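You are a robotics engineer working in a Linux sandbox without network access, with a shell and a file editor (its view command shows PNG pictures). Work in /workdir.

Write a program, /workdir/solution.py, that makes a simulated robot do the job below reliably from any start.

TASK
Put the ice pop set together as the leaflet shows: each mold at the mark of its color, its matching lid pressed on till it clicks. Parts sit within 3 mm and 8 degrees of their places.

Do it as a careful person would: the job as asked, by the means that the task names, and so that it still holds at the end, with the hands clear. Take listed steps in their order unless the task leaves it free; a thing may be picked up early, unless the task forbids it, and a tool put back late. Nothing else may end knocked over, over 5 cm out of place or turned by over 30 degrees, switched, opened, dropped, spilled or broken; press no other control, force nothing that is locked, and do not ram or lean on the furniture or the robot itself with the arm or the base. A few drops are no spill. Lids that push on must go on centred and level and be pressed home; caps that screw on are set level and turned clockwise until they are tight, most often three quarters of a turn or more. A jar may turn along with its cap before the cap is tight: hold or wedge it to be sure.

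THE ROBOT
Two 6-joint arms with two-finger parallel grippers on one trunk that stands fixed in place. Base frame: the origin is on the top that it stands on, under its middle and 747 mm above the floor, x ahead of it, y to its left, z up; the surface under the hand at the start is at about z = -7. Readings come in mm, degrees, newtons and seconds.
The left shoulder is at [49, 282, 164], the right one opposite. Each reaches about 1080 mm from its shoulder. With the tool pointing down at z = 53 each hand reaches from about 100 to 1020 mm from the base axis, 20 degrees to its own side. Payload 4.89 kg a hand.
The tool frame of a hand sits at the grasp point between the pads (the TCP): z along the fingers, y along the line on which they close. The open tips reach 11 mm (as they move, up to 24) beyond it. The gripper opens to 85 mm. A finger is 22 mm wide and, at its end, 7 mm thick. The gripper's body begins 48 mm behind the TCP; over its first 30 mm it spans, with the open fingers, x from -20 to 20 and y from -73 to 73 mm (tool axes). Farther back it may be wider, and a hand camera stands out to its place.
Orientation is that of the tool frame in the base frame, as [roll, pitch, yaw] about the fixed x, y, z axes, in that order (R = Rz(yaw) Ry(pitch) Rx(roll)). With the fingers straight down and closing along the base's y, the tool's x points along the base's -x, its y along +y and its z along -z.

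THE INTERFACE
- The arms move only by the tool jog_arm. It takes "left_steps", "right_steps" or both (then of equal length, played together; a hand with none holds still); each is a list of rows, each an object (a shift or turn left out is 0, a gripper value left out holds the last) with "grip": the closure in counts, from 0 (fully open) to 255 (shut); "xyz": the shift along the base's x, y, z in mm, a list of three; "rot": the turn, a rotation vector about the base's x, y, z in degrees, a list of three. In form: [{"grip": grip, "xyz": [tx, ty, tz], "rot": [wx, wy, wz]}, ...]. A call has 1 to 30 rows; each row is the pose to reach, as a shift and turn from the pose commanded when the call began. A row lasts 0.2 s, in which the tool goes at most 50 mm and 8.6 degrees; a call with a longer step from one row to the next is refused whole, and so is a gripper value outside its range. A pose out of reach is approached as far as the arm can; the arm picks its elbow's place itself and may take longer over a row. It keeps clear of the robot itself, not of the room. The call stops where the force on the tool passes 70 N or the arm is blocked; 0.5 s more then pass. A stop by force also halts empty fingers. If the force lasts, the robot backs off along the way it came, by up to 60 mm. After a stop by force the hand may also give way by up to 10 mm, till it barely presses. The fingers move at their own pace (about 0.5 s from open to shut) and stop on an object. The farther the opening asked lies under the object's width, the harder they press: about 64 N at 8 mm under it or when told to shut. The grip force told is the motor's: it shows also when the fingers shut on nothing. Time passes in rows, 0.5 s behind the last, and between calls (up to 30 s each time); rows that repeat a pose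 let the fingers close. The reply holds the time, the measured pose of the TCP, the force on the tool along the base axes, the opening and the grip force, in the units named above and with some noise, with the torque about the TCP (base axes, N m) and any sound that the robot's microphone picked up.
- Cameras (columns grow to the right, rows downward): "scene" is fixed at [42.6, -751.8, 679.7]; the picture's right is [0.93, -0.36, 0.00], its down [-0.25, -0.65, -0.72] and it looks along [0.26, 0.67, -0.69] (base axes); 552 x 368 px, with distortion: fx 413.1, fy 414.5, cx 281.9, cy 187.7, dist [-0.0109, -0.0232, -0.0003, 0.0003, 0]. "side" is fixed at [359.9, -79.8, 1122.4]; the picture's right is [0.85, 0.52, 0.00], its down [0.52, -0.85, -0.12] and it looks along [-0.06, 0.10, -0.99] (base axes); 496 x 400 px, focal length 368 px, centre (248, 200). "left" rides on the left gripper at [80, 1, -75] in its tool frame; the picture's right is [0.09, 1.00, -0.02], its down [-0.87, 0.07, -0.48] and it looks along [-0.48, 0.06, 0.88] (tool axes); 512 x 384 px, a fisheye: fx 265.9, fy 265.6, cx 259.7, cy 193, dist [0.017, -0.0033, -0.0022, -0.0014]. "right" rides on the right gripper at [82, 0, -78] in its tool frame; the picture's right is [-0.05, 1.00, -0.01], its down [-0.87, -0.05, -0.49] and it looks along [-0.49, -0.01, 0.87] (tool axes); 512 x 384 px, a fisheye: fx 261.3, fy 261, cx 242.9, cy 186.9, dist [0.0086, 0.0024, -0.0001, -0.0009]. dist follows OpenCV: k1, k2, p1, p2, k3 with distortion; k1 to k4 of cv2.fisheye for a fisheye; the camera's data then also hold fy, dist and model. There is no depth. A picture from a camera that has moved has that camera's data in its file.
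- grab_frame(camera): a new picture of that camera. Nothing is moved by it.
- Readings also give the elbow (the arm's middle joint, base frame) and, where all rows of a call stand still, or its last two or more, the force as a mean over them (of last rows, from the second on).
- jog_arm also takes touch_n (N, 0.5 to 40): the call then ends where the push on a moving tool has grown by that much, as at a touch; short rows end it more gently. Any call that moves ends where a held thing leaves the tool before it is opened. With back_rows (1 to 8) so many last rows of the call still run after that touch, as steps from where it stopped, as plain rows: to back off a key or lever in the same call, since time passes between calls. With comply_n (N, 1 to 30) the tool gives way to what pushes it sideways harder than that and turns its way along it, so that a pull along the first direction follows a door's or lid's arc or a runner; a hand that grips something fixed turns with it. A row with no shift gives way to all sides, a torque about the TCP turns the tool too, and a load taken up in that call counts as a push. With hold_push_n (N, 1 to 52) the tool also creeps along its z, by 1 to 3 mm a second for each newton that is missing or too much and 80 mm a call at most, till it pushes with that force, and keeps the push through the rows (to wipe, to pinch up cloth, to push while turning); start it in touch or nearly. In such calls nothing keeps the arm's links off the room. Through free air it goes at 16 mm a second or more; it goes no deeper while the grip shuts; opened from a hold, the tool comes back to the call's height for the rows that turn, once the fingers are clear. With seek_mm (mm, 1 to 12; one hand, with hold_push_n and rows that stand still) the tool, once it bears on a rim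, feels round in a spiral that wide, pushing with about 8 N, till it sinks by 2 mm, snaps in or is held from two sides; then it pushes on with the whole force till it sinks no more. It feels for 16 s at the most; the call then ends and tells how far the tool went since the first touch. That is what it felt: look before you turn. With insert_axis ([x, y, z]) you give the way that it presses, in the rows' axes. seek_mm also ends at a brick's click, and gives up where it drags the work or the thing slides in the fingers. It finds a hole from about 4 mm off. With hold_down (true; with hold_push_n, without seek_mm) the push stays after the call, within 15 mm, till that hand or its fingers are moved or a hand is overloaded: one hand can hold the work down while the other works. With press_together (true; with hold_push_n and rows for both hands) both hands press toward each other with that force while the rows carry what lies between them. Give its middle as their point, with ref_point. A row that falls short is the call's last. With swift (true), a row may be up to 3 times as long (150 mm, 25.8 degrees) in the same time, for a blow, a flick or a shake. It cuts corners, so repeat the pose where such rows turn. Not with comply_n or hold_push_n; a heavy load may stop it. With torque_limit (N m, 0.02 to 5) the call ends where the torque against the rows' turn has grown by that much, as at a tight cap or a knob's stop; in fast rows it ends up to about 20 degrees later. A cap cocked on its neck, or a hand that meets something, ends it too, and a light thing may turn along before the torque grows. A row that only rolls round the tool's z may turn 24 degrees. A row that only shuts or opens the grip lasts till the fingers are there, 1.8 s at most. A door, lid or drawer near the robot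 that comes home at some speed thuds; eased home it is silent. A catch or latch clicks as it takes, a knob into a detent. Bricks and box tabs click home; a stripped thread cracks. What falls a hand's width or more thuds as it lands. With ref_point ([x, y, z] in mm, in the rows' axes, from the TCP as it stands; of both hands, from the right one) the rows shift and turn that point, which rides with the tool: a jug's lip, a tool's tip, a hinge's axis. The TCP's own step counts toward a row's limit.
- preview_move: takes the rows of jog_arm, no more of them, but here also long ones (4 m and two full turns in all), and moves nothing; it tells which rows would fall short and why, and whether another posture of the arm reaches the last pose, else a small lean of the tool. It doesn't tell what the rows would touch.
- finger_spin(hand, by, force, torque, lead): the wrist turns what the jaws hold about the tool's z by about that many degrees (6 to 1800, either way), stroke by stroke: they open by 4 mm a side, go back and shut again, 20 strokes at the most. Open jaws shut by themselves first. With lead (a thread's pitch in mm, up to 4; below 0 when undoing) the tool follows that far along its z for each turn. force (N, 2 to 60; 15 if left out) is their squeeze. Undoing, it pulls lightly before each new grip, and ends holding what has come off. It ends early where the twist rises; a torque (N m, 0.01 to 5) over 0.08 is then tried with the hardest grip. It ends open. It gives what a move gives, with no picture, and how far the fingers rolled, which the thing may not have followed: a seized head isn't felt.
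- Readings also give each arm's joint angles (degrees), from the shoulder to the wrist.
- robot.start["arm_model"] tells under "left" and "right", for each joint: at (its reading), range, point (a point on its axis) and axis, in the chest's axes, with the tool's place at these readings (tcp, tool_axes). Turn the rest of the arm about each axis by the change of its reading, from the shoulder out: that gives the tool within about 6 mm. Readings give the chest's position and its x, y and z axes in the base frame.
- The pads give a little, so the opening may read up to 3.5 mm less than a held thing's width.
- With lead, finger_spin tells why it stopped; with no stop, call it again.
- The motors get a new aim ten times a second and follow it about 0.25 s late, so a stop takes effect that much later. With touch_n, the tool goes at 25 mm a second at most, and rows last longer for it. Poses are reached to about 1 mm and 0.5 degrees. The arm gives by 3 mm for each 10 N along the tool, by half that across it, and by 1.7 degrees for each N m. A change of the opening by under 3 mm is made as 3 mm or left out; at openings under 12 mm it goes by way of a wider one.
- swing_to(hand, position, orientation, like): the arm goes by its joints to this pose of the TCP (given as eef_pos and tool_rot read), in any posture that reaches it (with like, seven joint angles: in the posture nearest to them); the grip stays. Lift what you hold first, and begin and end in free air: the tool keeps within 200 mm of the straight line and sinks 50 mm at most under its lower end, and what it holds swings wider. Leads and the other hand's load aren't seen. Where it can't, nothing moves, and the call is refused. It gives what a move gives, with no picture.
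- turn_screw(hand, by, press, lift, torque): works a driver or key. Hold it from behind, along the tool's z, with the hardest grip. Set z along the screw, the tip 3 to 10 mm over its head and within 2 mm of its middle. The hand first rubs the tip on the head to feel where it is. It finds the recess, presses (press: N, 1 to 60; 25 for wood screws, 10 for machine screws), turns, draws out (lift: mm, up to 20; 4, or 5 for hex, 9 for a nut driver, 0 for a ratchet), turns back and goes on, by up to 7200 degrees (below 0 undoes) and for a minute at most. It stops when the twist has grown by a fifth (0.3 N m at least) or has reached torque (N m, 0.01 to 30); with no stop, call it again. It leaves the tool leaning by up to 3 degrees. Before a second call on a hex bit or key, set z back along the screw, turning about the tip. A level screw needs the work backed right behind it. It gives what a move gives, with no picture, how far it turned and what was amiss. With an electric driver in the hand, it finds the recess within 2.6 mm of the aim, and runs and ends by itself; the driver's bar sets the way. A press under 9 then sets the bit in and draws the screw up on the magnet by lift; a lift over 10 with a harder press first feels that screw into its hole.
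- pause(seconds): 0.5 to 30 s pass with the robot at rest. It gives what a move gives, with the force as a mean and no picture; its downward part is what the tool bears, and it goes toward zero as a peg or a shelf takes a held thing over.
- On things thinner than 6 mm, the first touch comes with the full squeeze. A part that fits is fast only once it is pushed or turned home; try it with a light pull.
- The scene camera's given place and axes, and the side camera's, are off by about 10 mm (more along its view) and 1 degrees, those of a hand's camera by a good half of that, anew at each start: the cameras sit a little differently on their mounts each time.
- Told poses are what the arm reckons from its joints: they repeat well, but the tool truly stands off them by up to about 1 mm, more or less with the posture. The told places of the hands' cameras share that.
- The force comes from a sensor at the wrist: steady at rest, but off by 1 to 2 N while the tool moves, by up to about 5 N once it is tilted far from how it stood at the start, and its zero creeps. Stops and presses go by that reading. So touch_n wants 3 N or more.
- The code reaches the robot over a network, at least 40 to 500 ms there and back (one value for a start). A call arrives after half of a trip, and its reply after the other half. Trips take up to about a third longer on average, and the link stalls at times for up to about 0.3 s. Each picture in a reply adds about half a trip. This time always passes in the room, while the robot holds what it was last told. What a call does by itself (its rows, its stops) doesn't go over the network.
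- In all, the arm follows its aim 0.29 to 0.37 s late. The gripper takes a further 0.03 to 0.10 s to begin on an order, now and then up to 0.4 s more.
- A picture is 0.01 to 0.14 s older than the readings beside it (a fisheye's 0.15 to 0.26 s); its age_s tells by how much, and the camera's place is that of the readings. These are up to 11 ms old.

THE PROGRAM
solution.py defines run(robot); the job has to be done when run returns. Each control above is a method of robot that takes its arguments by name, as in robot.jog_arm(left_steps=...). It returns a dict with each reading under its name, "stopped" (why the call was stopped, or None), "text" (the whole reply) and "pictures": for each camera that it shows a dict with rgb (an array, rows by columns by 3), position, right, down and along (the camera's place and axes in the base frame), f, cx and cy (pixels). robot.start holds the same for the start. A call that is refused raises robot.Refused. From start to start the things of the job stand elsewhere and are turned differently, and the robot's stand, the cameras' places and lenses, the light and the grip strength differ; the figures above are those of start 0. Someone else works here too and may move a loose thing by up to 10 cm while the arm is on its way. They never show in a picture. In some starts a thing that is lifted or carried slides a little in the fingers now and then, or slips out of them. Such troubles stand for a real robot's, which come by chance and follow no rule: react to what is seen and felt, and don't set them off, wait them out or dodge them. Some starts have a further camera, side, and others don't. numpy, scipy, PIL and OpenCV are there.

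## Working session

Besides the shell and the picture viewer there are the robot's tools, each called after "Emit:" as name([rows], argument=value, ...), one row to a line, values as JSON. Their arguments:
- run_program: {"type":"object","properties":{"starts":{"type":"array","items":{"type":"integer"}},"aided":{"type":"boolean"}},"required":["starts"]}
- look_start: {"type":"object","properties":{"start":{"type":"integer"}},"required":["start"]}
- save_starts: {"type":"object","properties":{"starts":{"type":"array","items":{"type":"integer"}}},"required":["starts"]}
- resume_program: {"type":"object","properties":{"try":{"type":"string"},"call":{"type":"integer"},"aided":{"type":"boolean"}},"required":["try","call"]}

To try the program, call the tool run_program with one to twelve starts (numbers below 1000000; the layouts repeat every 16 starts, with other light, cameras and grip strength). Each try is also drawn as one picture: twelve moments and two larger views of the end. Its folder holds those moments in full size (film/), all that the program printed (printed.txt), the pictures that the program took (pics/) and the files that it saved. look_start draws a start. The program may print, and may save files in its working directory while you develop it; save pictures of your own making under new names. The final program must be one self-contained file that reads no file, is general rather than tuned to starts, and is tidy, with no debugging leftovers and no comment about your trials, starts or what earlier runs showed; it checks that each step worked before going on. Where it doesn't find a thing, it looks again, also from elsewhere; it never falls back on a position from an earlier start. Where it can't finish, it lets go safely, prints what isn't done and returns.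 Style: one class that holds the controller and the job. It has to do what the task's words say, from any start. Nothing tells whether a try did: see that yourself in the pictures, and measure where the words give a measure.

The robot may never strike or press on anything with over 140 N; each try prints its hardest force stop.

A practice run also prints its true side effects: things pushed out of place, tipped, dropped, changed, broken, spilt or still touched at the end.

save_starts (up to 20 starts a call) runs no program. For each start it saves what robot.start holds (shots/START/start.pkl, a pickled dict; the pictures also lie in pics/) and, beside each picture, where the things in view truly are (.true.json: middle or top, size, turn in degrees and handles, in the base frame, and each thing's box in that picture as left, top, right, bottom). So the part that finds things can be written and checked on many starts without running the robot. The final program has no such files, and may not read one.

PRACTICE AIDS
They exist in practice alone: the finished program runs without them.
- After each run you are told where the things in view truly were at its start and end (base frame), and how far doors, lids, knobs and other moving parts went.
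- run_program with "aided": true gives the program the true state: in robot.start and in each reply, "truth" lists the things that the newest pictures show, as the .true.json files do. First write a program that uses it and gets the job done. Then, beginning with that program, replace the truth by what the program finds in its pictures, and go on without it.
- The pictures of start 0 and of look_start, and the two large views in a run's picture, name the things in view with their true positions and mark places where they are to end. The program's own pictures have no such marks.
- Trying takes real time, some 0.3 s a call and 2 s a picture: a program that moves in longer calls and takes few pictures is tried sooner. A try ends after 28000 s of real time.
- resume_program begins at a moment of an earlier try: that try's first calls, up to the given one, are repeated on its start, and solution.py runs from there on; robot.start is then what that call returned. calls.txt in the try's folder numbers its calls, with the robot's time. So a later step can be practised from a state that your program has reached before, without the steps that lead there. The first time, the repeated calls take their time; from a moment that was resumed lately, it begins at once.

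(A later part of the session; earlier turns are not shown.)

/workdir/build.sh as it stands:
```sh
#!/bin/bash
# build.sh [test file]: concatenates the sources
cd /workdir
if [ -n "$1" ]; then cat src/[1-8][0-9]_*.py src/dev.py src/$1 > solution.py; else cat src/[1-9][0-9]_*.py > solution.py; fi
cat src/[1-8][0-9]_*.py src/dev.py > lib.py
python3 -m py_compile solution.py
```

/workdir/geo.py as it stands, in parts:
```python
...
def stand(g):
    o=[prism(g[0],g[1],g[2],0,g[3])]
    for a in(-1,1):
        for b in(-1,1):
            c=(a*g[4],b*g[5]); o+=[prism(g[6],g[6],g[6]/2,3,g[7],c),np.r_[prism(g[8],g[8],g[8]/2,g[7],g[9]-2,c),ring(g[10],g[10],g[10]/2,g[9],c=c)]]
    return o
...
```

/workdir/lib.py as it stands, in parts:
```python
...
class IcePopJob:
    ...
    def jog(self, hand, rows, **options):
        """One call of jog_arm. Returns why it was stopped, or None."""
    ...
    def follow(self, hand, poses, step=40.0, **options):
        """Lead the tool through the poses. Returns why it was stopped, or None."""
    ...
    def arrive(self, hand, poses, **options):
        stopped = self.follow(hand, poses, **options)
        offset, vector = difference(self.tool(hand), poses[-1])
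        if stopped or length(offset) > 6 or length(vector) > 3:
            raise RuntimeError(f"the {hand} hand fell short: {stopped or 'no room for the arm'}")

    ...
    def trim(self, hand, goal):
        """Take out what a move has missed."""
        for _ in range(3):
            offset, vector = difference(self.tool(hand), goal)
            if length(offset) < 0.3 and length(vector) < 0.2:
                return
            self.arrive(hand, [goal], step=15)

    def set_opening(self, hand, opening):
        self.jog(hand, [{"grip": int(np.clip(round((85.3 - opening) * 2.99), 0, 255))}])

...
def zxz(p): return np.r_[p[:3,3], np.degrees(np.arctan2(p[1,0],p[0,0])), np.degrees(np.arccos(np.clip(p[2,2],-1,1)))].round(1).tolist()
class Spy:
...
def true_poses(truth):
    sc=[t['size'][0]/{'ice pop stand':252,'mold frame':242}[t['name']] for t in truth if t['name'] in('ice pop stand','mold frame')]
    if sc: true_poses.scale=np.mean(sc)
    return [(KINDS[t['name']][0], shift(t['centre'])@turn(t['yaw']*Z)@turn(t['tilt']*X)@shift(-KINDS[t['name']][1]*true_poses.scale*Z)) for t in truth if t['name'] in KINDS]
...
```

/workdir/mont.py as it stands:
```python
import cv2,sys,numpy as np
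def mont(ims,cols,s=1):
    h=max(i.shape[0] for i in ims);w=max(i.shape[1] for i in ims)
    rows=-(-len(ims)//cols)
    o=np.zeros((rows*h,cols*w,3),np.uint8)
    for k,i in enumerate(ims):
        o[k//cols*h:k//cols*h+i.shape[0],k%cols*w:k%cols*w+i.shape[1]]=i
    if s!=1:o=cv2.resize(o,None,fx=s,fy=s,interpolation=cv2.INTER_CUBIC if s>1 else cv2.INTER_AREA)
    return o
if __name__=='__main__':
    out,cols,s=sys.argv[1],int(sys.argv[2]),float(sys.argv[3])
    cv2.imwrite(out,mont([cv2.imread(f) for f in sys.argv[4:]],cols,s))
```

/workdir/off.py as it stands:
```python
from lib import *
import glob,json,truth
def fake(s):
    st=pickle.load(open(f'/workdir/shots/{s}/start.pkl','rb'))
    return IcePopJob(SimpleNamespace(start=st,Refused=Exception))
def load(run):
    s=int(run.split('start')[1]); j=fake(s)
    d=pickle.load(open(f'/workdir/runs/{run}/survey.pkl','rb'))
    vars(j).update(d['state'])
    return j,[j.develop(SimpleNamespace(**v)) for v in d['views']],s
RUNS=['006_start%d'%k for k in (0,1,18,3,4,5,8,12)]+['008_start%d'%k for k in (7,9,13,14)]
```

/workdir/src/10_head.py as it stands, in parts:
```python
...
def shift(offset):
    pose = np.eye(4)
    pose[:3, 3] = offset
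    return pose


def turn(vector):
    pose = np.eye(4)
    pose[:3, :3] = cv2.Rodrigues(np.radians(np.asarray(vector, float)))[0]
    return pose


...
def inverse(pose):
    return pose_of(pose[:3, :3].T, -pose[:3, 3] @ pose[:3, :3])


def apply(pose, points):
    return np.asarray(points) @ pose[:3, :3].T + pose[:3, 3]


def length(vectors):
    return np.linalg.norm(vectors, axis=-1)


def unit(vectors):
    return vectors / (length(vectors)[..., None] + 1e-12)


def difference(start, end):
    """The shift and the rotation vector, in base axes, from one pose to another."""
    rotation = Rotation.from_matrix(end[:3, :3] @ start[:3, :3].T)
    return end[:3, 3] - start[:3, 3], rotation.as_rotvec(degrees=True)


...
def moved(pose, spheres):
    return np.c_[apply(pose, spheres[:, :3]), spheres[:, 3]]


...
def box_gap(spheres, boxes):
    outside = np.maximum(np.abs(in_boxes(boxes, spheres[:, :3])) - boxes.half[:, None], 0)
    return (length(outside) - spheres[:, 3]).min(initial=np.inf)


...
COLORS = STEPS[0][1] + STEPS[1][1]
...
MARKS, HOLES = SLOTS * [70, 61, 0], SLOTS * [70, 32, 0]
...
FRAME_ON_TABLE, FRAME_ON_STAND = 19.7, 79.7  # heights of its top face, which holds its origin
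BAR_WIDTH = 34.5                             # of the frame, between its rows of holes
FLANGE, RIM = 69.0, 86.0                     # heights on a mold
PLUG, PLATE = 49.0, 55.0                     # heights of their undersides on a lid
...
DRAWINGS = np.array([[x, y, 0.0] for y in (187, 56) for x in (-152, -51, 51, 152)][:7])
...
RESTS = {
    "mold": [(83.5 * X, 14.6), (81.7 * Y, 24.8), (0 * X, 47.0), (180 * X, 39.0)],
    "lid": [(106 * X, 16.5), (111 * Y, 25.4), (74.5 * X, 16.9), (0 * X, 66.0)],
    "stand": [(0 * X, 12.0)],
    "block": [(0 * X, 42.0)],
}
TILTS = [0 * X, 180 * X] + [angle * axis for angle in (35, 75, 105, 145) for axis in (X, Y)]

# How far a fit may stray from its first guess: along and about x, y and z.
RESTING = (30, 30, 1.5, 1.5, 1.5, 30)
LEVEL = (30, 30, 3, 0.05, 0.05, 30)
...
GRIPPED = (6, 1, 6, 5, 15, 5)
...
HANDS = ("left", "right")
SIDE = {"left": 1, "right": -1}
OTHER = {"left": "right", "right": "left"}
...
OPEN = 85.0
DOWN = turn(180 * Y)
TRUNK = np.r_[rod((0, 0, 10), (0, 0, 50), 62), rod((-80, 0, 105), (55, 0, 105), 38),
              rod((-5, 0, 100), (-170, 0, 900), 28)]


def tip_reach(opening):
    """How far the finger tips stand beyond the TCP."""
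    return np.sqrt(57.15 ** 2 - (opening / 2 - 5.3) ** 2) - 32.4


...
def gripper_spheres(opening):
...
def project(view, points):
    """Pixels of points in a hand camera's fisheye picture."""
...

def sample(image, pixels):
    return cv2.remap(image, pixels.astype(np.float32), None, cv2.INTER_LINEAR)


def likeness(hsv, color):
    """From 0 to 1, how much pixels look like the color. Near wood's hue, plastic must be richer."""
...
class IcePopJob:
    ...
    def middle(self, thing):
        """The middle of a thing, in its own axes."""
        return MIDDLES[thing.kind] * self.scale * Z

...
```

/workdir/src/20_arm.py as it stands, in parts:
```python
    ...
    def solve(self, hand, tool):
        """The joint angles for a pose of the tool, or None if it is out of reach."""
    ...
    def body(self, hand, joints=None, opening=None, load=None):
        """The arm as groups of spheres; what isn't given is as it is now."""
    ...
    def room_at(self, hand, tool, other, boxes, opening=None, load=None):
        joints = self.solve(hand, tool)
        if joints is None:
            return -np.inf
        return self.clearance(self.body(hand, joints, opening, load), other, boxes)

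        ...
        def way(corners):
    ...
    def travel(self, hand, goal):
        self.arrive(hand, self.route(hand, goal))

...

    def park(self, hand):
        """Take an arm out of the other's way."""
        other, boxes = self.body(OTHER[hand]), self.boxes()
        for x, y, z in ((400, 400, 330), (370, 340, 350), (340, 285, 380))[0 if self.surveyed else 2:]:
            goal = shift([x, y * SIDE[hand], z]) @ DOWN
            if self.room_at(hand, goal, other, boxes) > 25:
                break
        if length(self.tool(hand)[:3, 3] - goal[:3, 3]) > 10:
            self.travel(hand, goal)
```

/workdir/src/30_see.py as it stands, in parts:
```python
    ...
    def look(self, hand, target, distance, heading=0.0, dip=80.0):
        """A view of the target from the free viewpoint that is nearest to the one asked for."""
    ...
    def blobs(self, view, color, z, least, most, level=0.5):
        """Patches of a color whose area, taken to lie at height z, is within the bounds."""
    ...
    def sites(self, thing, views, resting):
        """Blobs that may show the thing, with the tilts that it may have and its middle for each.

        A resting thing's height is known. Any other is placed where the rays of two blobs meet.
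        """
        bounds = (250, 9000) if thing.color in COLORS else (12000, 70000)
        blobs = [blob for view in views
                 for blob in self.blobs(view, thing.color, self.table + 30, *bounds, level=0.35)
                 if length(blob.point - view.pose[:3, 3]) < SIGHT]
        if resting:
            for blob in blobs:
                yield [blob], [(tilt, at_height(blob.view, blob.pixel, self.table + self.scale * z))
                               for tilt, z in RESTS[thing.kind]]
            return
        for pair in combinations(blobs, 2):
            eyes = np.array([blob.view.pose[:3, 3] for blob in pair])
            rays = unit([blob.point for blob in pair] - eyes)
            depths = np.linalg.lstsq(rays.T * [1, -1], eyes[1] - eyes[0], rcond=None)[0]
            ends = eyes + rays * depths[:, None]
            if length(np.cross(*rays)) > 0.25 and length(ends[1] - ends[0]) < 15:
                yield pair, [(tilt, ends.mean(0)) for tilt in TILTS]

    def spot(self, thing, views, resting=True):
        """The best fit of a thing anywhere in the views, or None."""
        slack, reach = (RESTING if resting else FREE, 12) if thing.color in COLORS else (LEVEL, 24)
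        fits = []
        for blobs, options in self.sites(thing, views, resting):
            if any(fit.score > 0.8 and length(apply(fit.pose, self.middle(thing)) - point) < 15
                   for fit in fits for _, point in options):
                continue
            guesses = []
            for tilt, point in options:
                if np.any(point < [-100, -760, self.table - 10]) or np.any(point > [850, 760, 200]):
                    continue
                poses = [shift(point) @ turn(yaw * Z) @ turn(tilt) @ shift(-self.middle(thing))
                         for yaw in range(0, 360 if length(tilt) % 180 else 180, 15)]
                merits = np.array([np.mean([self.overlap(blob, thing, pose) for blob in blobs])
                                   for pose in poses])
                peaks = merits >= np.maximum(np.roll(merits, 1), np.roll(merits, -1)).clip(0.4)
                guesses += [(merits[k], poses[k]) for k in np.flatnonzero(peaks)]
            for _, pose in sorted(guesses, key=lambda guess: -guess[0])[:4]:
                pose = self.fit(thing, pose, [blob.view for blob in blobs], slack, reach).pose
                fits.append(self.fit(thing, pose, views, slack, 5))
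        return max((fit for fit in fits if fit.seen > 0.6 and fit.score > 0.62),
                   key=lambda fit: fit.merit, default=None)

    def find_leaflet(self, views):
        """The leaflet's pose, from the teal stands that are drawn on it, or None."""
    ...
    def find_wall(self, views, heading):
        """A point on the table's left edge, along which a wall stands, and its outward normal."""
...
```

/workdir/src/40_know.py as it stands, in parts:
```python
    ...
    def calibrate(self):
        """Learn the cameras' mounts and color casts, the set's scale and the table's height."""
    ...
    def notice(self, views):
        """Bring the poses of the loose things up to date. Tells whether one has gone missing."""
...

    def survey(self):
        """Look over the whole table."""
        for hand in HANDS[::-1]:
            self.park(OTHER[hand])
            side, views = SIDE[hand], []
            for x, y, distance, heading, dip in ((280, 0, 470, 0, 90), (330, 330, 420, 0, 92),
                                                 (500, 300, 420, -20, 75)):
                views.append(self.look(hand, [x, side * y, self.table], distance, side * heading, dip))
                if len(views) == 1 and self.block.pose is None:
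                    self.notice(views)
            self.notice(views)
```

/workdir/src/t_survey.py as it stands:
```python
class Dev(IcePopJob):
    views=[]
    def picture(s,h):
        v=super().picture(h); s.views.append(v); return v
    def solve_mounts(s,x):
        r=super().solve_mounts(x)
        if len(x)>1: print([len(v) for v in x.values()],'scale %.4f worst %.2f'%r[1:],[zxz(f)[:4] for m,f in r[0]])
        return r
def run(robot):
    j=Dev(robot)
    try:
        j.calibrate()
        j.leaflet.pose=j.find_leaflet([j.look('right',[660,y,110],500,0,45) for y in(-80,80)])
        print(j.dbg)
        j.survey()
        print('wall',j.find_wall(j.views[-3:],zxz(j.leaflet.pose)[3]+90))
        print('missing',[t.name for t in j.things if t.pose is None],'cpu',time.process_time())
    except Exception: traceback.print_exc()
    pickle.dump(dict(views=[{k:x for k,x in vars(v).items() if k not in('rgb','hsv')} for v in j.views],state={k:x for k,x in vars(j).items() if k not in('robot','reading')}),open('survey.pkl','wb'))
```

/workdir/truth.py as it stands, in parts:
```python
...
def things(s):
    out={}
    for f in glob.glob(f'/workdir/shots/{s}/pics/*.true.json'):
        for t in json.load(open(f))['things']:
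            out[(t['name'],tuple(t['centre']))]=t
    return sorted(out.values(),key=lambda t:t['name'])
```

```bash
cd /workdir && cat > src/50_plan.py <<'E'
    # ------------------------------------------------------------ choosing grasps

    def top_grasps(self, thing):
        """Grasps from straight above, with which a thing can be set in."""
        width, tips, spare = {"mold": (28.4, 72.5, 16), "lid": (11.0, 59.0, 22),
                              "frame": (BAR_WIDTH, -13.0, 14)}[thing.kind]
        width *= self.scale
        return [SimpleNamespace(
            tool=shift((tips * self.scale + tip_reach(width)) * Z) @ DOWN @ turn(flip * Z),
            width=width, opening=width + spare, cost=0.0, final=True) for flip in (0, 180)]

    def side_grasps(self, thing):
        """Grasps across a part, from roughly above, as deep as the table allows."""
        for (z, widths, cost), face, lean, pitch, flip in product(
                WAISTS[thing.kind], range(4), (0, 12, -12, 24, -24), range(-48, 49, 12), (0, 180)):
            width = widths[face % 2] * self.scale
            tool = (shift(z * self.scale * Z) @ turn((90 * face + lean) * Z) @ turn((90 + pitch) * X)
                    @ turn((90 + flip) * Z))
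            side, close, ahead, place = (thing.pose @ tool)[2]
            if ahead < -0.55:
                spare = place - self.table - 3 - 11 * abs(side) - (width / 2 + 14) * abs(close)
                depth = min(spare / -ahead, 13)
                if depth > 1.5:
                    yield SimpleNamespace(
                        tool=tool @ shift((depth - tip_reach(width)) * Z), width=width,
                        opening=width + 18, final=False,
                        cost=5 + cost + abs(lean) / 3 + abs(pitch) / 12 + 6 * (1 + ahead))

    def approach_room(self, hand, tool, opening, other, boxes):
        """The least room on the straight way in along the fingers."""
        room = np.inf
        for back in np.linspace(0, APPROACH, 4):
            room = min(room, self.room_at(hand, tool @ shift(-back * Z), other, boxes, opening))
            if room < 0:
                break
        return room

    def ranked_grasps(self, thing, hands):
        """The free grasps of a thing where it is, each with its hand, the best first."""
        grasps = [] if thing is self.frame else list(self.side_grasps(thing))
        if thing.pose[2, 2] > 0.6:
            grasps += self.top_grasps(thing)
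        boxes = self.boxes(thing)
        own = self.boxes(*(other for other in self.things if other is not thing))
        ranked = []
        for hand in hands:
            other = self.body(OTHER[hand], self.solve(OTHER[hand], self.parking(OTHER[hand])))
            for grasp in grasps:
                tool = thing.pose @ grasp.tool
                room = self.approach_room(hand, tool, grasp.opening, other, boxes)
                if room > 1.5 and (grasp.final or box_gap(
                        moved(tool, gripper_spheres(round(grasp.opening))), own) > 0):
                    across = max(0, -SIDE[hand] * tool[1, 3]) / 100
                    ranked.append((grasp.cost + across + 40 / min(room, 15), hand, grasp))
                    grasp.room = room
        return [choice[1:] for choice in sorted(ranked, key=lambda choice: choice[0])]

    def meeting(self, giver, thing, in_tool, width):
        """A pose at which the giver can hand a part over, and the taker's grasp; or None."""
        taker, boxes, best = OTHER[giver], self.boxes(thing), (4, None)
        wrist = inverse(in_tool)[:3, :3] @ -Z
        roll = turn(-np.degrees(np.arctan2(wrist[1], -wrist[0])) * -Z)
        for (x, y, z), heading, tilt in product(MEETINGS, (0, 25, -25), (45, 25, 65)):
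            pose = (shift([x, y, self.table + z]) @ turn((heading + 90 * SIDE[taker]) * Z)
                    @ turn(tilt * Y) @ roll @ shift(-self.middle(thing)))
            tool = pose @ inverse(in_tool)
            joints = self.solve(giver, tool)
            if joints is None:
                continue
            for grasp in self.top_grasps(thing):
                room = self.approach_room(taker, pose @ grasp.tool, grasp.opening,
                                          self.body(giver, joints, width), boxes)
                if room > best[0]:
                    other = self.body(taker, self.solve(taker, pose @ grasp.tool), grasp.width)
                    room = min(room, self.approach_room(giver, tool, width + 18, other, boxes))
                if room > best[0] + 1:
                    best = (room, (pose, grasp))
            if best[0] > 12:
                break
        self.dbg = best[0]
        return best[1]

E
python3 - <<'E'
s=open('/workdir/src/10_head.py').read()
s=s.replace('''# How far a fit may stray''','''# Where a part can be gripped across: the height on it, its widths along x and y, and a cost.
WAISTS = {"mold": [(38, (42.6, 23.7), 0), (24, (40.2, 21.6), 3), (58, (46.1, 26.7), 6)],
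          "lid": [(25, (12.0, 3.5), 0), (13, (12.0, 3.5), 3), (53, (54.0, 34.0), 8), (78, (24.0, 11.0), 8)]}

# How far a fit may stray''')
s=s.replace('''DOWN = turn(180 * Y)
''','''DOWN = turn(180 * Y)
APPROACH = 66.0  # length of the straight way into a grasp
MEETINGS = [(440, 0, 130), (400, 0, 190), (440, 100, 150), (440, -100, 150), (350, 0, 250)]
''')
open('/workdir/src/10_head.py','w').write(s)
s=open('/workdir/src/20_arm.py').read()
s=s[:s.index('    def park(self')]+'''    def parking(self, hand):
        """A pose at which an arm is out of the other's way."""
        boxes = self.boxes()
        for x, y, z in ((400, 400, 330), (370, 340, 350), (340, 285, 380))[0 if self.surveyed else 2:]:
            goal = shift([x, y * SIDE[hand], z]) @ DOWN
            if self.room_at(hand, goal, SimpleNamespace(whole=TRUNK), boxes) > 25:
                break
        return goal

    def park(self, hand):
        goal = self.parking(hand)
        if length(self.tool(hand)[:3, 3] - goal[:3, 3]) > 10:
            self.travel(hand, goal)

'''
open('/workdir/src/20_arm.py','w').write(s)
E
./build.sh t_survey.py
cat >> off.py <<'E'
WALLS={0:(12,612),1:(1.5,564),2:(-11,614),3:(-8,590),4:(-9.5,686),5:(-1,654),7:(-1.5,570),8:(-.5,604),9:(-12,648),12:(3,714),13:(-2,560),14:(-4.5,556)}
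def world(s):
    j=fake(s); tr=truth.things(s); T=true_poses(tr); j.scale=true_poses.scale; j.surveyed=True
    cols={'mold':list(COLORS),'lid':list(COLORS)}
    for (k,p),t in zip(T,tr):
        if k in cols:
            if k=='lid' and t['tilt']>109: p=p@turn(90*Z)
            j.parts[k,cols[k].pop()].pose=p
        else: getattr(j,k).pose=p
        if k=='stand': j.table=p[2,3]
        if k=='leaflet': lf=t
    q=j.leaflet.pose@shift([0,-lf['size'][1]/2-8,0]); q[2,3]=j.table; j.leaflet.pose=q@turn(55*X)
    yaw,off=WALLS.get(s%16,(lf['yaw']+90,q[1,3]+580))
    j.bounds['left']=(np.array([330,off,0]),turn(yaw*Z)[:3,1]); j.bounds['far']=(apply(q,[0,220,0]),q[:3,1])
    return j
LAYOUTS=[0,1,18,3,4,5,6,7,8,9,10,11,12,13,14,15]
E
cat > b.py <<'E'
from off import *
import sys
for s in [int(a) for a in sys.argv[1:]] or LAYOUTS:
    j=world(s); t0=time.process_time(); out=[]
    r=j.ranked_grasps(j.frame,HANDS); out.append('F:%s'%(r[0][0][0] if r else 'NONE'))
    j.frame.pose=j.stand.pose@shift(FRAME_ON_STAND*j.scale*Z)
    for t in j.parts.values():
        if t.pose is None: continue
        r=j.ranked_grasps(t,HANDS); c=apply(t.pose,j.middle(t))
        if not r: out.append('\n   %s(%d,%d):NONE'%(t.kind,*c[:2])); continue
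        h,g=r[0]
        if g.final: out.append('top:%s'%h[0]); continue
        for n,(h,g) in enumerate(r[:8]):
            m=j.meeting(h,t,inverse(g.tool),g.width)
            if m: break
        if g.cost<7 and m and g.room>8: out.append('%s%d'%(h[0],j.dbg))
        else: out.append('\n   %s(%d,%d):%s n%d/%d cost%.1f room%.0f meet%.0f'%(t.kind,*c[:2],h[0],n,len(r),g.cost,g.room,j.dbg))
    print(s,'%.0fs'%(time.process_time()-t0),' '.join(sorted(out,reverse=True)))
E
cp b.py plan_test.py; python3 b.py
```

```text
0 6s top:r top:r r18 r18 r18 l31 l24 l24 l24 F:l 
   mold(181,370):l n0/23 cost7.8 room20 meet36 
   mold(152,164):l n0/24 cost6.3 room7 meet32 
   lid(220,-430):r n0/46 cost9.4 room11 meet19
1 6s top:r top:r r5 r17 r17 l22 l22 l22 l22 F:r 
   mold(160,304):l n0/9 cost12.2 room14 meet35 
   lid(525,-302):r n0/92 cost11.2 room9 meet17 
   lid(329,-426):r n0/78 cost6.0 room6 meet21
18 6s top:r r22 r18 r18 l24 l24 l24 l24 l24 l24 F:r 
   lid(386,-460):r n0/32 cost13.2 room28 meet16 
   lid(350,-407):r n7/29 cost17.5 room10 meet4
3 6s top:r r19 r19 r16 r16 l22 l22 l22 l22 l22 l22 F:r 
   lid(342,-434):r n0/70 cost7.1 room8 meet19
4 5s top:r r17 r17 l23 l23 l23 l23 l23 F:l 
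   mold(252,351):l n0/37 cost5.0 room8 meet24 
   lid(80,-250):r n0/52 cost9.4 room24 meet18 
   lid(245,-378):r n0/87 cost7.1 room28 meet21 
   lid(175,-146):r n0/17 cost10.1 room9 meet21
5 6s top:r top:r r19 r19 r19 l25 l25 l25 l25 l25 F:l 
   mold(280,273):l n0/13 cost9.2 room5 meet26 
   lid(203,-331):r n0/64 cost9.4 room14 meet20
6 7s top:r top:l r17 r17 r17 l23 l23 l23 l23 F:l 
   mold(345,209):l n0/102 cost5.0 room7 meet24 
   mold(210,325):l n0/32 cost7.8 room16 meet35 
   lid(171,-344):r n7/24 cost22.5 room14 meet4
7 6s top:r top:r top:r r16 r16 l22 l22 l22 l22 F:r 
   mold(257,147):l n0/74 cost5.0 room2 meet22 
   mold(183,270):l n1/19 cost7.3 room8 meet5 
   lid(347,-225):r n0/172 cost5.2 room7 meet16
8 5s top:r top:r top:r r16 r16 l21 l20 l20 l20 l20 l20 F:r 
   lid(188,-368):r n0/44 cost13.7 room20 meet18
9 7s top:r top:r r20 l33 l33 l26 l26 l26 F:r 
   mold(211,393):l n0/37 cost6.3 room8 meet34 
   lid(69,-234):r n0/64 cost7.1 room33 meet24 
   lid(385,-194):r n7/27 cost14.7 room12 meet4 
   lid(172,-283):r n7/27 cost22.5 room9 meet4
10 6s top:r r19 r19 r16 l21 l21 l21 F:r 
   mold(460,161):l n0/150 cost5.0 room8 meet22 
   mold(447,350):l n0/79 cost5.0 room4 meet22 
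   mold(175,193):l n0/52 cost6.0 room2 meet6 
   lid(254,-412):r n7/48 cost22.5 room12 meet4 
   lid(220,-231):r n0/10 cost10.8 room7 meet10
11 6s top:r top:r r21 r17 r17 l5 l23 l23 l23 l23 l23 F:r 
   lid(241,-395):r n0/66 cost8.4 room15 meet20
12 7s top:r r21 r17 r17 r17 r17 l5 l23 l23 F:l 
   mold(422,351):l n0/59 cost5.0 room8 meet24 
   mold(400,428):l n0/32 cost8.0 room8 meet35 
   mold(277,423):l n4/44 cost9.2 room13 meet25
13 7s top:r top:r r19 r19 l32 l25 l25 l25 F:r 
   mold(330,261):l n0/77 cost8.0 room12 meet33 
   mold(307,185):l n0/60 cost12.2 room7 meet38 
   lid(424,-278):l n7/29 cost13.2 room25 meet4 
   lid(232,-447):r n7/37 cost22.3 room15 meet4
14 5s top:r top:r top:l r17 r17 r17 l31 l23 l23 l23 l23 l23 F:r
15 6s top:r r15 r15 l5 l21 l21 l21 l21 F:l 
   mold(208,232):l n0/66 cost5.0 room2 meet22 
   lid(420,-158):r n0/131 cost10.1 room11 meet19 
   lid(284,-371):r n6/14 cost13.2 room4 meet14 
   lid(181,-220):r n0/141 cost7.1 room47 meet19
```

```bash
cd /workdir && python3 - <<'E'
s=open('src/50_plan.py').read()
s=s.replace("range(-48, 49, 12), (0, 180)):","range(-48, 85, 12), (0, 180)):")
s=s.replace("                    grasp.room = room\n","")
s=s.replace("best = OTHER[giver], self.boxes(thing), (4, None)","best = OTHER[giver], self.boxes(thing), (7, None)")
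s=s.replace("turn(-np.degrees(np.arctan2(wrist[1], -wrist[0])) * -Z)","turn(np.degrees(np.arctan2(wrist[1], -wrist[0])) * Z)")
s=s.replace("cost=5 + cost + abs(lean) / 3 + abs(pitch) / 12 + 6 * (1 + ahead))","cost=5 + cost + abs(lean) / 4 + np.degrees(np.arccos(-ahead)) / 9)")
s=s.replace('''            other = self.body(OTHER[hand], self.solve(OTHER[hand], self.parking(OTHER[hand])))
''','''            other = self.parked(OTHER[hand])
''')
s+='''    def seats(self, thing):
        """The two poses, half a turn apart, in which a thing is at its place."""
        if thing is self.frame:
            pose = self.stand.pose @ shift(FRAME_ON_STAND * self.scale * Z)
        else:
            sunk = FLANGE if thing.kind == "mold" else FLANGE - RIM + PLATE
            pose = self.frame.pose @ shift((HOLES[self.slots[thing.color][0]] - sunk * Z) * self.scale)
        return [pose, pose @ turn(180 * Z)]

    def roomiest(self, hand, thing, grasp, poses, least):
        """The pose at which the hand has most room to set a thing down from above, or None."""
        other, boxes = self.parked(OTHER[hand]), self.boxes(thing, *self.supports(thing))
        rooms = [min(min(self.room_at(hand, shift(up * Z) @ pose @ grasp.tool, other, boxes, grasp.opening)
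                         for up in (0, 30, 100)), 20) for pose in poses]
        wrists = [abs(self.solve(hand, pose @ grasp.tool)[5]) if room > least else np.inf
                  for pose, room in zip(poses, rooms)]
        return poses[np.argmin(np.subtract(wrists, 10 * np.array(rooms)))] if max(rooms) > least else None

    def supports(self, thing):
        """What the finger tips come close to as they set a thing in."""
        return [self.frame, *([self.parts["mold", thing.color]] if thing.kind == "lid" else [])]

    def choose(self, thing):
        """A hand and a grasp for a thing, and the way on: to its seat, the other hand or the table."""
        ranked = self.ranked_grasps(thing, HANDS)
        for hand, grasp in ranked[:40]:
            if grasp.final or (thing.kind == "lid" and grasp.tool[2, 3] > 70 * self.scale
                               and thing.pose[2, 2] > 0.6):
                if self.roomiest(hand, thing, grasp, self.seats(thing), 2) is not None:
                    return hand, grasp, "seat"
            elif grasp.tool[2, 0] < 0 and self.meeting(hand, thing, inverse(grasp.tool), grasp.width):
                return hand, grasp, "hand"
        if not ranked:
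            raise RuntimeError(f"no grasp of the {thing.name} is free")
        return *ranked[0], "table"

'''
open('src/50_plan.py','w').write(s)
s=open('src/20_arm.py').read()
s=s.replace('''    def park(self, hand):''','''    def parked(self, hand):
        return self.body(hand, self.solve(hand, self.parking(hand)))

    def park(self, hand):''')
open('src/20_arm.py','w').write(s)
E
./build.sh t_survey.py
cat > plan_test.py <<'E'
from off import *
import sys
for s in [int(a) for a in sys.argv[1:]] or LAYOUTS:
    j=world(s); t0=time.process_time(); out=[]
    for t in [j.frame,*j.parts.values()]:
        if t.pose is None: continue
        c=apply(t.pose,j.middle(t))
        try: h,g,way=j.choose(t)
        except RuntimeError: out.append('\n   %s(%d,%d):NONE'%(t.kind,*c[:2])); continue
        room=j.approach_room(h,t.pose@g.tool,g.opening,j.parked(OTHER[h]),j.boxes(t))
        if g.cost<10 and room>6 and way!='table': out.append(h[0]+way[0])
        else: out.append('\n   %s(%d,%d):%s %s cost%.1f room%.0f tilt%.0f z%.0f'%(t.kind,*c[:2],h[0],way,g.cost,room,180-zxz(t.pose@g.tool)[4],g.tool[2,3]))
        if t is j.frame: j.frame.pose=j.seats(t)[0]; j.slots={c:[k] for k,c in enumerate(COLORS)}
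    print(s,'%.0fs'%(time.process_time()-t0),' '.join(sorted(out,reverse=True)))
E
python3 plan_test.py
```

```text
0 8s rs rs rh rh rh rh rh rh ls lh lh lh 
   lid(220,-430):r hand cost10.2 room11 tilt20 z25
1 8s rs rs rs rh rh rh rh rh rh lh lh lh 
   mold(160,304):l hand cost12.5 room14 tilt13 z23
18 8s rs rs rh rh rh rh lh lh lh lh lh 
   lid(386,-460):r hand cost13.4 room26 tilt4 z52 
   lid(350,-407):r table cost14.0 room10 tilt9 z52
3 6s rs rs rh rh rh rh rh rh rh lh lh lh lh
4 6s rs rh rh rh rh rh ls lh lh lh lh lh lh
5 8s rs rs rh rh rh rh rh ls lh lh lh 
   mold(464,487):l hand cost15.5 room33 tilt13 z64 
   mold(280,273):r hand cost9.5 room5 tilt13 z40
6 9s rs rh rh rh rh ls ls lh lh lh lh lh 
   lid(171,-344):r seat cost16.3 room9 tilt30 z88
7 8s rs rs rs rs rh rh rh lh lh lh lh lh lh
8 8s rs rs rs rs rh rh rh lh lh lh lh lh 
   lid(188,-368):r hand cost13.6 room19 tilt24 z21
9 9s rs rs rs rh rh lh lh lh lh lh lh 
   lid(385,-194):r hand cost19.4 room2 tilt30 z61 
   lid(172,-283):r seat cost13.7 room13 tilt6 z96
10 7s rs rs rh rh rh rh lh lh lh lh lh 
   lid(254,-412):r seat cost13.7 room14 tilt6 z85 
   lid(220,-231):r hand cost11.4 room7 tilt30 z26
11 8s rs rs rs rh rh rh rh lh lh lh lh lh lh
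12 8s rs rh rh rh rh ls lh lh lh lh lh lh lh
13 10s rs rs rs rh rh lh lh lh lh lh 
   mold(307,185):l hand cost10.4 room5 tilt22 z35 
   lid(424,-278):r hand cost19.4 room3 tilt30 z59 
   lid(232,-447):r seat cost14.7 room17 tilt15 z92
14 9s rs rs rs rh rh rh rh ls lh lh lh lh lh
15 8s rs rh rh rh rh ls lh lh lh lh lh lh 
   lid(284,-371):r hand cost14.8 room4 tilt16 z49
```

```bash
cd /workdir && python3 - <<'E'
s=open('src/40_know.py').read()
s=s[:s.index('    def survey(self)')]
s+='''    def sweep(self, hand):
        """Look over the middle of the table and the hand's side of it."""
        self.park(OTHER[hand])
        side, views = SIDE[hand], []
        for x, y, distance, heading, dip in ((280, 0, 470, 0, 90), (330, 330, 420, 0, 92),
                                             (500, 300, 420, -20, 75)):
            views.append(self.look(hand, [x, side * y, self.table], distance, side * heading, dip))
            if len(views) != 2:
                self.notice(views)
        return views

    def survey(self):
        """Find the leaflet, the loose things and the walls."""
        views = [self.look("right", [660, y, 110], 500, 0, 45) for y in (-80, 80)]
        self.leaflet.pose = self.find_leaflet(views)
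        ahead = unit(self.leaflet.pose[:3, 1] * [1, 1, 0])
        self.bounds["far"] = (self.leaflet.pose[:3, 3] + 230 * ahead, ahead)
        self.sweep("right")
        self.surveyed = True
        self.bounds["left"] = self.find_wall(self.sweep("left"), np.degrees(np.arcsin(ahead[1])))

    def inspect(self, thing, hand):
        """Take a close look from two sides at the place where a thing was last seen."""
        self.park(OTHER[hand])
        target = apply(thing.pose, self.middle(thing))
        away = target - self.shoulder[hand]
        heading = np.degrees(np.arctan2(away[1], away[0]))
        views = [self.look(hand, target, 250, heading + aside, 68) for aside in (-65, 65)]
        thing.pose, thing.merit = None, 0.0
        self.notice(views)
        return views

'''
open('src/40_know.py','w').write(s)
open('src/60_hand.py','w').write('''    # ------------------------------------------------------------ handling

    def measure_held(self, hand, views):
        """Find how the thing lies in the hand."""
        thing, tool = self.held[hand], self.tool(hand)
        fit = self.fit(thing, thing.pose, views, GRIPPED, 12, tool[:3, :3])
        self.log("held", thing, fit)
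        if fit.score < 0.5:
            raise RuntimeError(f"the {thing.name} isn't seen in the {hand} hand")
        thing.pose, thing.in_tool = fit.pose, inverse(tool) @ fit.pose

    def reach_in(self, hand, tool):
        """Go the last straight way to a grasp, feeling for a touch."""
        start = self.tool(hand)
        self.arrive(hand, [tool @ shift(-45 * Z)])
        stopped = self.follow(hand, [tool], step=6, touch_n=5)
        if stopped and length(self.tool(hand)[:3, 3] - tool[:3, 3]) > 3.5:
            self.follow(hand, [start])
            raise RuntimeError(f"the {hand} hand met something: {stopped}")
        self.trim(hand, self.tool(hand) @ shift(-3 * Z) if stopped else tool)

    def grip(self, hand, thing, grasp):
        self.set_opening(hand, grasp.width - 8)
        print("  grip", round(grasp.width, 1), self.opening(hand), self.reading[f"{hand}_grasp_force"], self.reading[f"{hand}_wrist_force"])
        if not -4.5 < self.opening(hand) - grasp.width < 3:
            raise RuntimeError(f"the {hand} hand has missed the {thing.name}")

    def let_go(self, hand, way_out):
        self.held[hand] = None
        self.set_opening(hand, self.opening(hand) + 14)
        self.arrive(hand, [shift(way_out) @ self.tool(hand)], step=20)

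    def pick(self, hand, thing, grasp):
        self.park(OTHER[hand])
        self.set_opening(hand, grasp.opening)
        self.travel(hand, thing.pose @ grasp.tool @ shift(-APPROACH * Z))
        fit = self.fit(thing, thing.pose, [self.picture(hand)], LEVEL if thing is self.frame else RESTING)
        self.log("pre", thing, fit)
        if fit.score < 0.55:
            raise RuntimeError(f"the {thing.name} isn't where it was")
        thing.pose = fit.pose
        self.reach_in(hand, thing.pose @ grasp.tool)
        self.grip(hand, thing, grasp)
        thing.in_tool, self.held[hand] = inverse(grasp.tool), thing
        way_out = Z if thing.pose[2, 2] > 0.9 else -self.tool(hand)[:3, 2]
        self.arrive(hand, [shift(APPROACH * way_out) @ self.tool(hand)], step=15)
        self.measure_held(hand, [self.picture(hand)])

    def hand_over(self, giver):
        """Pass a part to the other hand. Returns that hand's grasp."""
        taker, thing = OTHER[giver], self.held[giver]
        plan = self.meeting(giver, thing, thing.in_tool, self.opening(giver))
        if plan is None:
            raise RuntimeError(f"the hands can't meet at the {thing.name}")
        pose, grasp = plan
        self.travel(giver, pose @ inverse(thing.in_tool))
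        self.set_opening(taker, grasp.opening)
        self.travel(taker, pose @ grasp.tool @ shift(-APPROACH * Z))
        self.measure_held(giver, [self.picture(giver), self.picture(taker)])
        self.reach_in(taker, thing.pose @ grasp.tool)
        self.grip(taker, thing, grasp)
        thing.in_tool, self.held[taker] = inverse(grasp.tool), thing
        self.let_go(giver, -APPROACH * self.tool(giver)[:3, 2])
        self.measure_held(taker, [self.picture(giver), self.picture(taker)])
        return grasp

    def set_in(self, hand, grasp):
        thing = self.held[hand]
        self.park(OTHER[hand])
        seat = self.roomiest(hand, thing, grasp, self.seats(thing), 0)
        height = {"frame": 35, "mold": 85, "lid": 70}[thing.kind]
        self.travel(hand, shift(height * Z) @ seat @ inverse(thing.in_tool))
        view = self.picture(hand)
        self.measure_held(hand, [view])
        base = self.stand if thing is self.frame else self.frame
        fit = self.fit(base, base.pose, [view], LEVEL)
        self.log("base", base, fit)
        if fit.score > 0.7 and thing is not self.frame:
            seat = fit.pose @ inverse(base.pose) @ seat
            base.pose = fit.pose
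        goal = seat @ inverse(thing.in_tool)
        self.trim(hand, shift(height * Z) @ goal)
        stopped = self.follow(hand, [shift(16 * Z) @ goal], step=6, touch_n=5)
        if not stopped:
            self.trim(hand, shift(16 * Z) @ goal)
            self.picture(hand)
            stopped = self.follow(hand, [shift(-4 * Z) @ goal], step=2, touch_n=5)
        print("  down", stopped, difference(goal, self.tool(hand))[0], self.reading[f"{hand}_wrist_force"])
        if thing.kind == "lid":
            self.jog(hand, [{}] * 12, hold_push_n=52)
            print(self.reading["text"], list(self.reading))
            print("  pressed", difference(goal, self.tool(hand))[0])
        thing.in_tool, thing.pose, thing.seated = None, seat, thing is not self.frame
        self.let_go(hand, 80 * Z)
        fit = self.fit(thing, seat, [self.picture(hand)], LEVEL)
        self.log("set", thing, fit)

''')
open('src/t_job.py','w').write('''class Dev(IcePopJob):
    views=[]
    def picture(s,h):
        v=super().picture(h); s.views.append(v); v.truth=s.robot.truth; v.call=len(s.robot.log)-1; v.tool=s.tool(h)
        v.things=[dict(vars(t)) for t in s.things]; v.held={k:t and t.name for k,t in s.held.items()}; return v
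    def log(s,what,t,f):
        d=difference(t.pose@shift(s.middle(t)),f.pose@shift(s.middle(t))); e=''
        if s.robot.truth:
            c=[q@turn(a*Z)@shift(s.middle(t)) for k,q in true_poses(s.robot.truth) if k==t.kind for a in(0,180)]
            if c: e=min((difference(q,f.pose@shift(s.middle(t))) for q in c),key=lambda d:length(d[0])+length(d[1])); e='err %s %s'%(e[0].round(1),e[1].round(1))
        print(' ',len(s.robot.log)-1,what,t.name,'score %.2f seen %.2f'%(f.score,f.seen),d[0].round(1),d[1].round(1),e)
def run(robot):
    j=Dev(Spy(robot))
    if j.robot.truth: true_poses(j.robot.truth)
    try:
        j.calibrate(); j.survey()
        for t in [j.frame,j.parts['mold','purple'],j.parts['mold','blue'],j.parts['lid','purple'],j.parts['lid','blue']]:
            print(t.name)
            if t is j.frame:
                h,g,way=j.choose(t); j.inspect(j.stand,h)
            else:
                j.inspect(t,'left' if t.pose[1,3]>0 else 'right'); h,g,way=j.choose(t)
            j.pick(h,t,g)
            if way=='hand': g=j.hand_over(h); h=OTHER[h]
            j.set_in(h,g)
    except Exception: traceback.print_exc()
    print('cpu',time.process_time())
    pickle.dump(dict(views=[{k:x for k,x in vars(v).items() if k not in('rgb','hsv')} for v in j.views],state={k:x for k,x in vars(j).items() if k not in('robot','reading')}),open('survey.pkl','wb'))
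''')
E
./build.sh t_job.py
```

```text
(no output)
```

Emit:
run_program(starts=[3], aided=true)

```text
start 3: the program ran to its end; ended at 107 s after 62 calls; force stops 0; side effects: none; picture: runs/009_start3/film.png
truly, at the start (base frame, mm): ice pop stand middle [253.0, -18.0, 31.0], turned -176.0 degrees; mold frame middle [486.0, -1.0, 16.0], turned -110.0 degrees; ice pop mold middle [473.0, 391.0, 11.0], turned -131.0 degrees; ice pop mold middle [352.0, 412.0, 11.0], turned -113.0 degrees; ice pop mold middle [487.0, 292.0, 11.0], turned -85.0 degrees; ice pop mold middle [342.0, 233.0, 11.0], turned -80.0 degrees; ice pop mold middle [495.0, 197.0, 11.0], turned -88.0 degrees; ice pop mold middle [316.0, 325.0, 11.0], turned -84.0 degrees; stick lid middle [350.0, -436.0, 15.0], turned -101.0 degrees; stick lid middle [574.0, -310.0, 15.0], turned 127.0 degrees; stick lid middle [224.0, -188.0, 15.0], turned -89.0 degrees; stick lid middle [124.0, -179.0, 15.0], turned 123.0 degrees; stick lid middle [381.0, -353.0, 51.0], turned 95.0 degrees; stick lid middle [432.0, -196.0, 15.0], turned 92.0 degrees; drying block middle [320.0, -317.0, 24.0], turned -85.0 degrees; ice pop set leaflet middle [699.0, -39.0, 121.0], turned -101.0 degrees
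truly, at the end (base frame, mm): ice pop stand middle [253.0, -18.0, 31.0], turned -176.0 degrees; mold frame middle [486.0, -1.0, 16.0], turned -110.0 degrees; ice pop mold middle [473.0, 391.0, 11.0], turned -131.0 degrees; ice pop mold middle [352.0, 412.0, 11.0], turned -113.0 degrees; ice pop mold middle [487.0, 292.0, 11.0], turned -85.0 degrees; ice pop mold middle [342.0, 233.0, 11.0], turned -80.0 degrees; ice pop mold middle [495.0, 197.0, 11.0], turned -88.0 degrees; ice pop mold middle [316.0, 325.0, 11.0], turned -84.0 degrees; stick lid middle [350.0, -436.0, 15.0], turned -101.0 degrees; stick lid middle [574.0, -310.0, 15.0], turned 127.0 degrees; stick lid middle [224.0, -188.0, 15.0], turned -89.0 degrees; stick lid middle [124.0, -179.0, 15.0], turned 123.0 degrees; stick lid middle [381.0, -353.0, 51.0], turned 95.0 degrees; stick lid middle [432.0, -196.0, 15.0], turned 92.0 degrees
Traceback (most recent call last):
  File "solution.py", line 1167, in run
    j.calibrate(); j.survey()
                   ~~~~~~~~^^
  File "solution.py", line 893, in survey
    ahead = unit(self.leaflet.pose[:3, 1] * [1, 1, 0])
                 ~~~~~~~~~~~~~~~~~^^^^^^^
TypeError: 'NoneType' object is not subscriptable
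cpu 3.00312885
```

```bash
cd /workdir && cat > b.py <<'E'
from off import *
from mont import mont
ims=[]
for r,sl in(('009_start3',slice(-2,None)),('008_start13',slice(-8,-6))):
    j,vs,s=load(r); vs=vs[sl]
    j.find_leaflet(vs); print(j.dbg)
    b=j.dbg[1]; P=shift([*b[:2],j.table])@turn(b[2]*Z)@turn(55*X)
    for v in vs:
        im=v.raw[...,::-1].copy()
        for p in project(v,apply(P,DRAWINGS*b[3])): cv2.circle(im,tuple(p.astype(int).tolist()),3,(255,0,255),-1)
        ims.append(im)
    ims.append(cv2.cvtColor((likeness(v.hsv,'teal')*255).astype(np.uint8),cv2.COLOR_GRAY2BGR))
cv2.imwrite('v/a.png',mont(ims,3))
E
python3 b.py
```

```text
(np.float32(0.19556089), array([ 796. ,  112. , -122. ,    0.9]))
(np.float32(0.28897354), array([600.  , -48.  , -92.  ,   0.95]))
```

View /workdir/v/a.png

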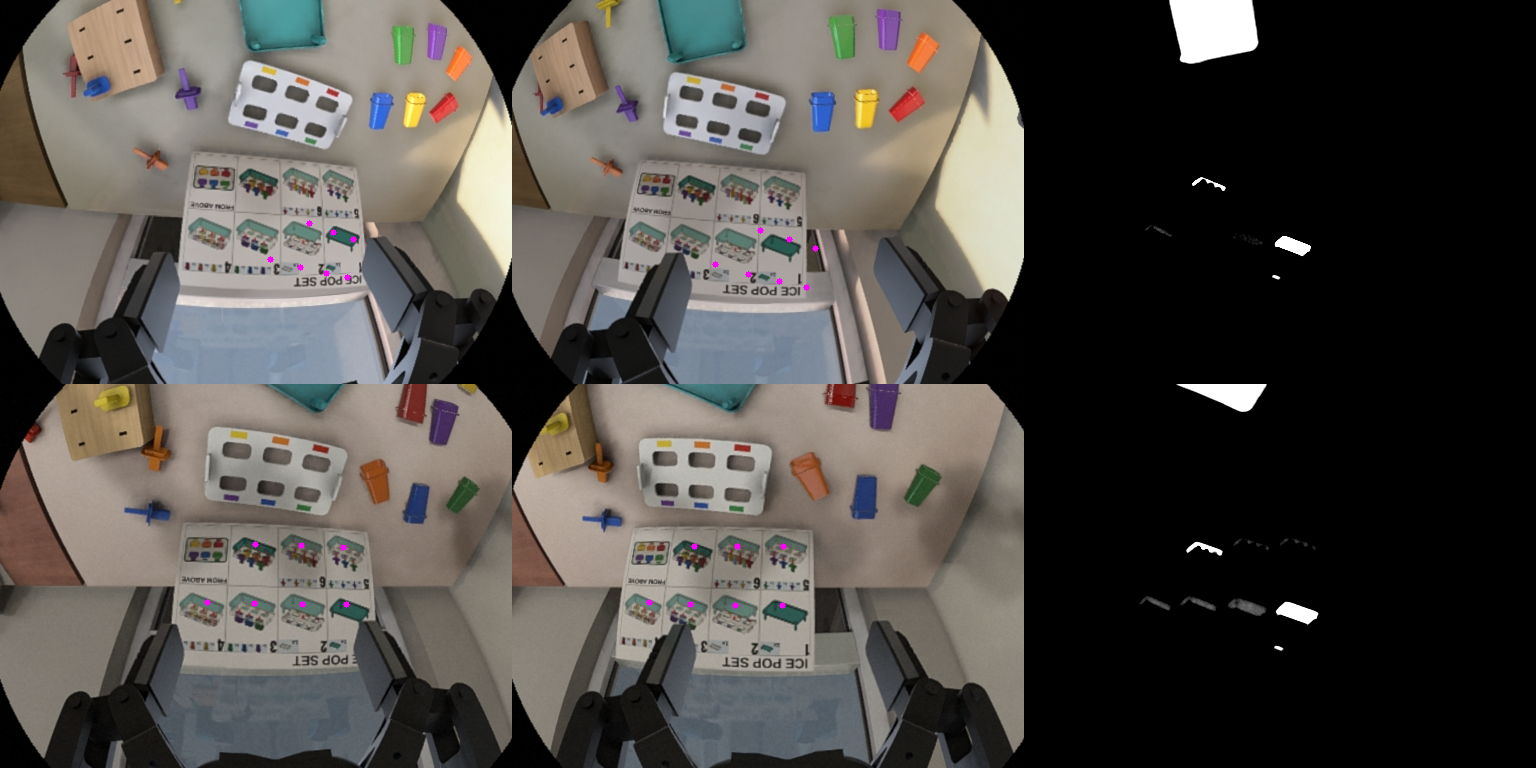

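```bash
cd /workdir && python3 - <<'E'
s=open('src/30_see.py').read()
i=s.index('        for pair in combinations(blobs, 2):\n            eyes'); k=s.index('    def spot(')
s=s[:i].replace('''                               for tilt, z in RESTS[thing.kind]]
            return
''','''                               for tilt, z in RESTS[thing.kind]]
''')+'''        else:
            for pair, point in crossings(blobs):
                yield pair, [(tilt, point) for tilt in TILTS]

'''+s[k:]
open('src/30_see.py','w').write(s)
s=open('src/10_head.py').read()
s=s.replace('''def sample(image''','''def crossings(blobs):
    """Pairs of blobs whose rays meet, each with the point at which they do."""
    for pair in combinations(blobs, 2):
        eyes = np.array([blob.view.pose[:3, 3] for blob in pair])
        rays = unit([blob.point for blob in pair] - eyes)
        depths = np.linalg.lstsq(rays.T * [1, -1], eyes[1] - eyes[0], rcond=None)[0]
        ends = eyes + rays * depths[:, None]
        if depths.min() > 80 and length(np.cross(*rays)) > 0.2 and length(ends[1] - ends[0]) < 15:
            yield pair, ends.mean(0)


def sample(image''')
open('src/10_head.py','w').write(s)
E
./build.sh t_job.py; cat > b.py <<'E'
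from off import *
for r,sl in[('009_start3',slice(-2,None))]+[('008_start%d'%k,slice(-8,-6)) for k in(7,9,13,14)]:
    j,vs,s=load(r); vs=vs[sl]
    t=[t for t in truth.things(s) if 'leaflet' in t['name']][0]
    q=[q for k,q in true_poses(truth.things(s)) if k=='leaflet'][0]@shift([0,-t['size'][1]/2,-t['size'][2]/2])
    print(s,[(apply(inverse(q),p)/t['size'][0]*416).round().tolist() for pair,p in crossings([b for v in vs for b in j.blobs(v,'teal',100,250,9000)])])
E
python3 b.py
```

```text
3 [[-150.0, 91.0, 162.0]]
7 [[53.0, -279.0, 15.0], [49.0, 30.0, 44.0], [-150.0, 93.0, 161.0], [-74.0, -52.0, 276.0], [-55.0, 87.0, 157.0]]
9 [[-20.0, -232.0, 94.0], [51.0, 29.0, 44.0], [50.0, -80.0, 314.0], [-58.0, 114.0, 127.0], [-48.0, -21.0, 261.0], [-149.0, 91.0, 160.0], [45.0, -87.0, 322.0], [-55.0, 71.0, 172.0]]
13 [[-19.0, -276.0, 42.0], [50.0, 28.0, 48.0], [-150.0, 93.0, 159.0]]
14 [[50.0, 29.0, 46.0], [-151.0, 94.0, 160.0], [-115.0, 127.0, 223.0]]
```

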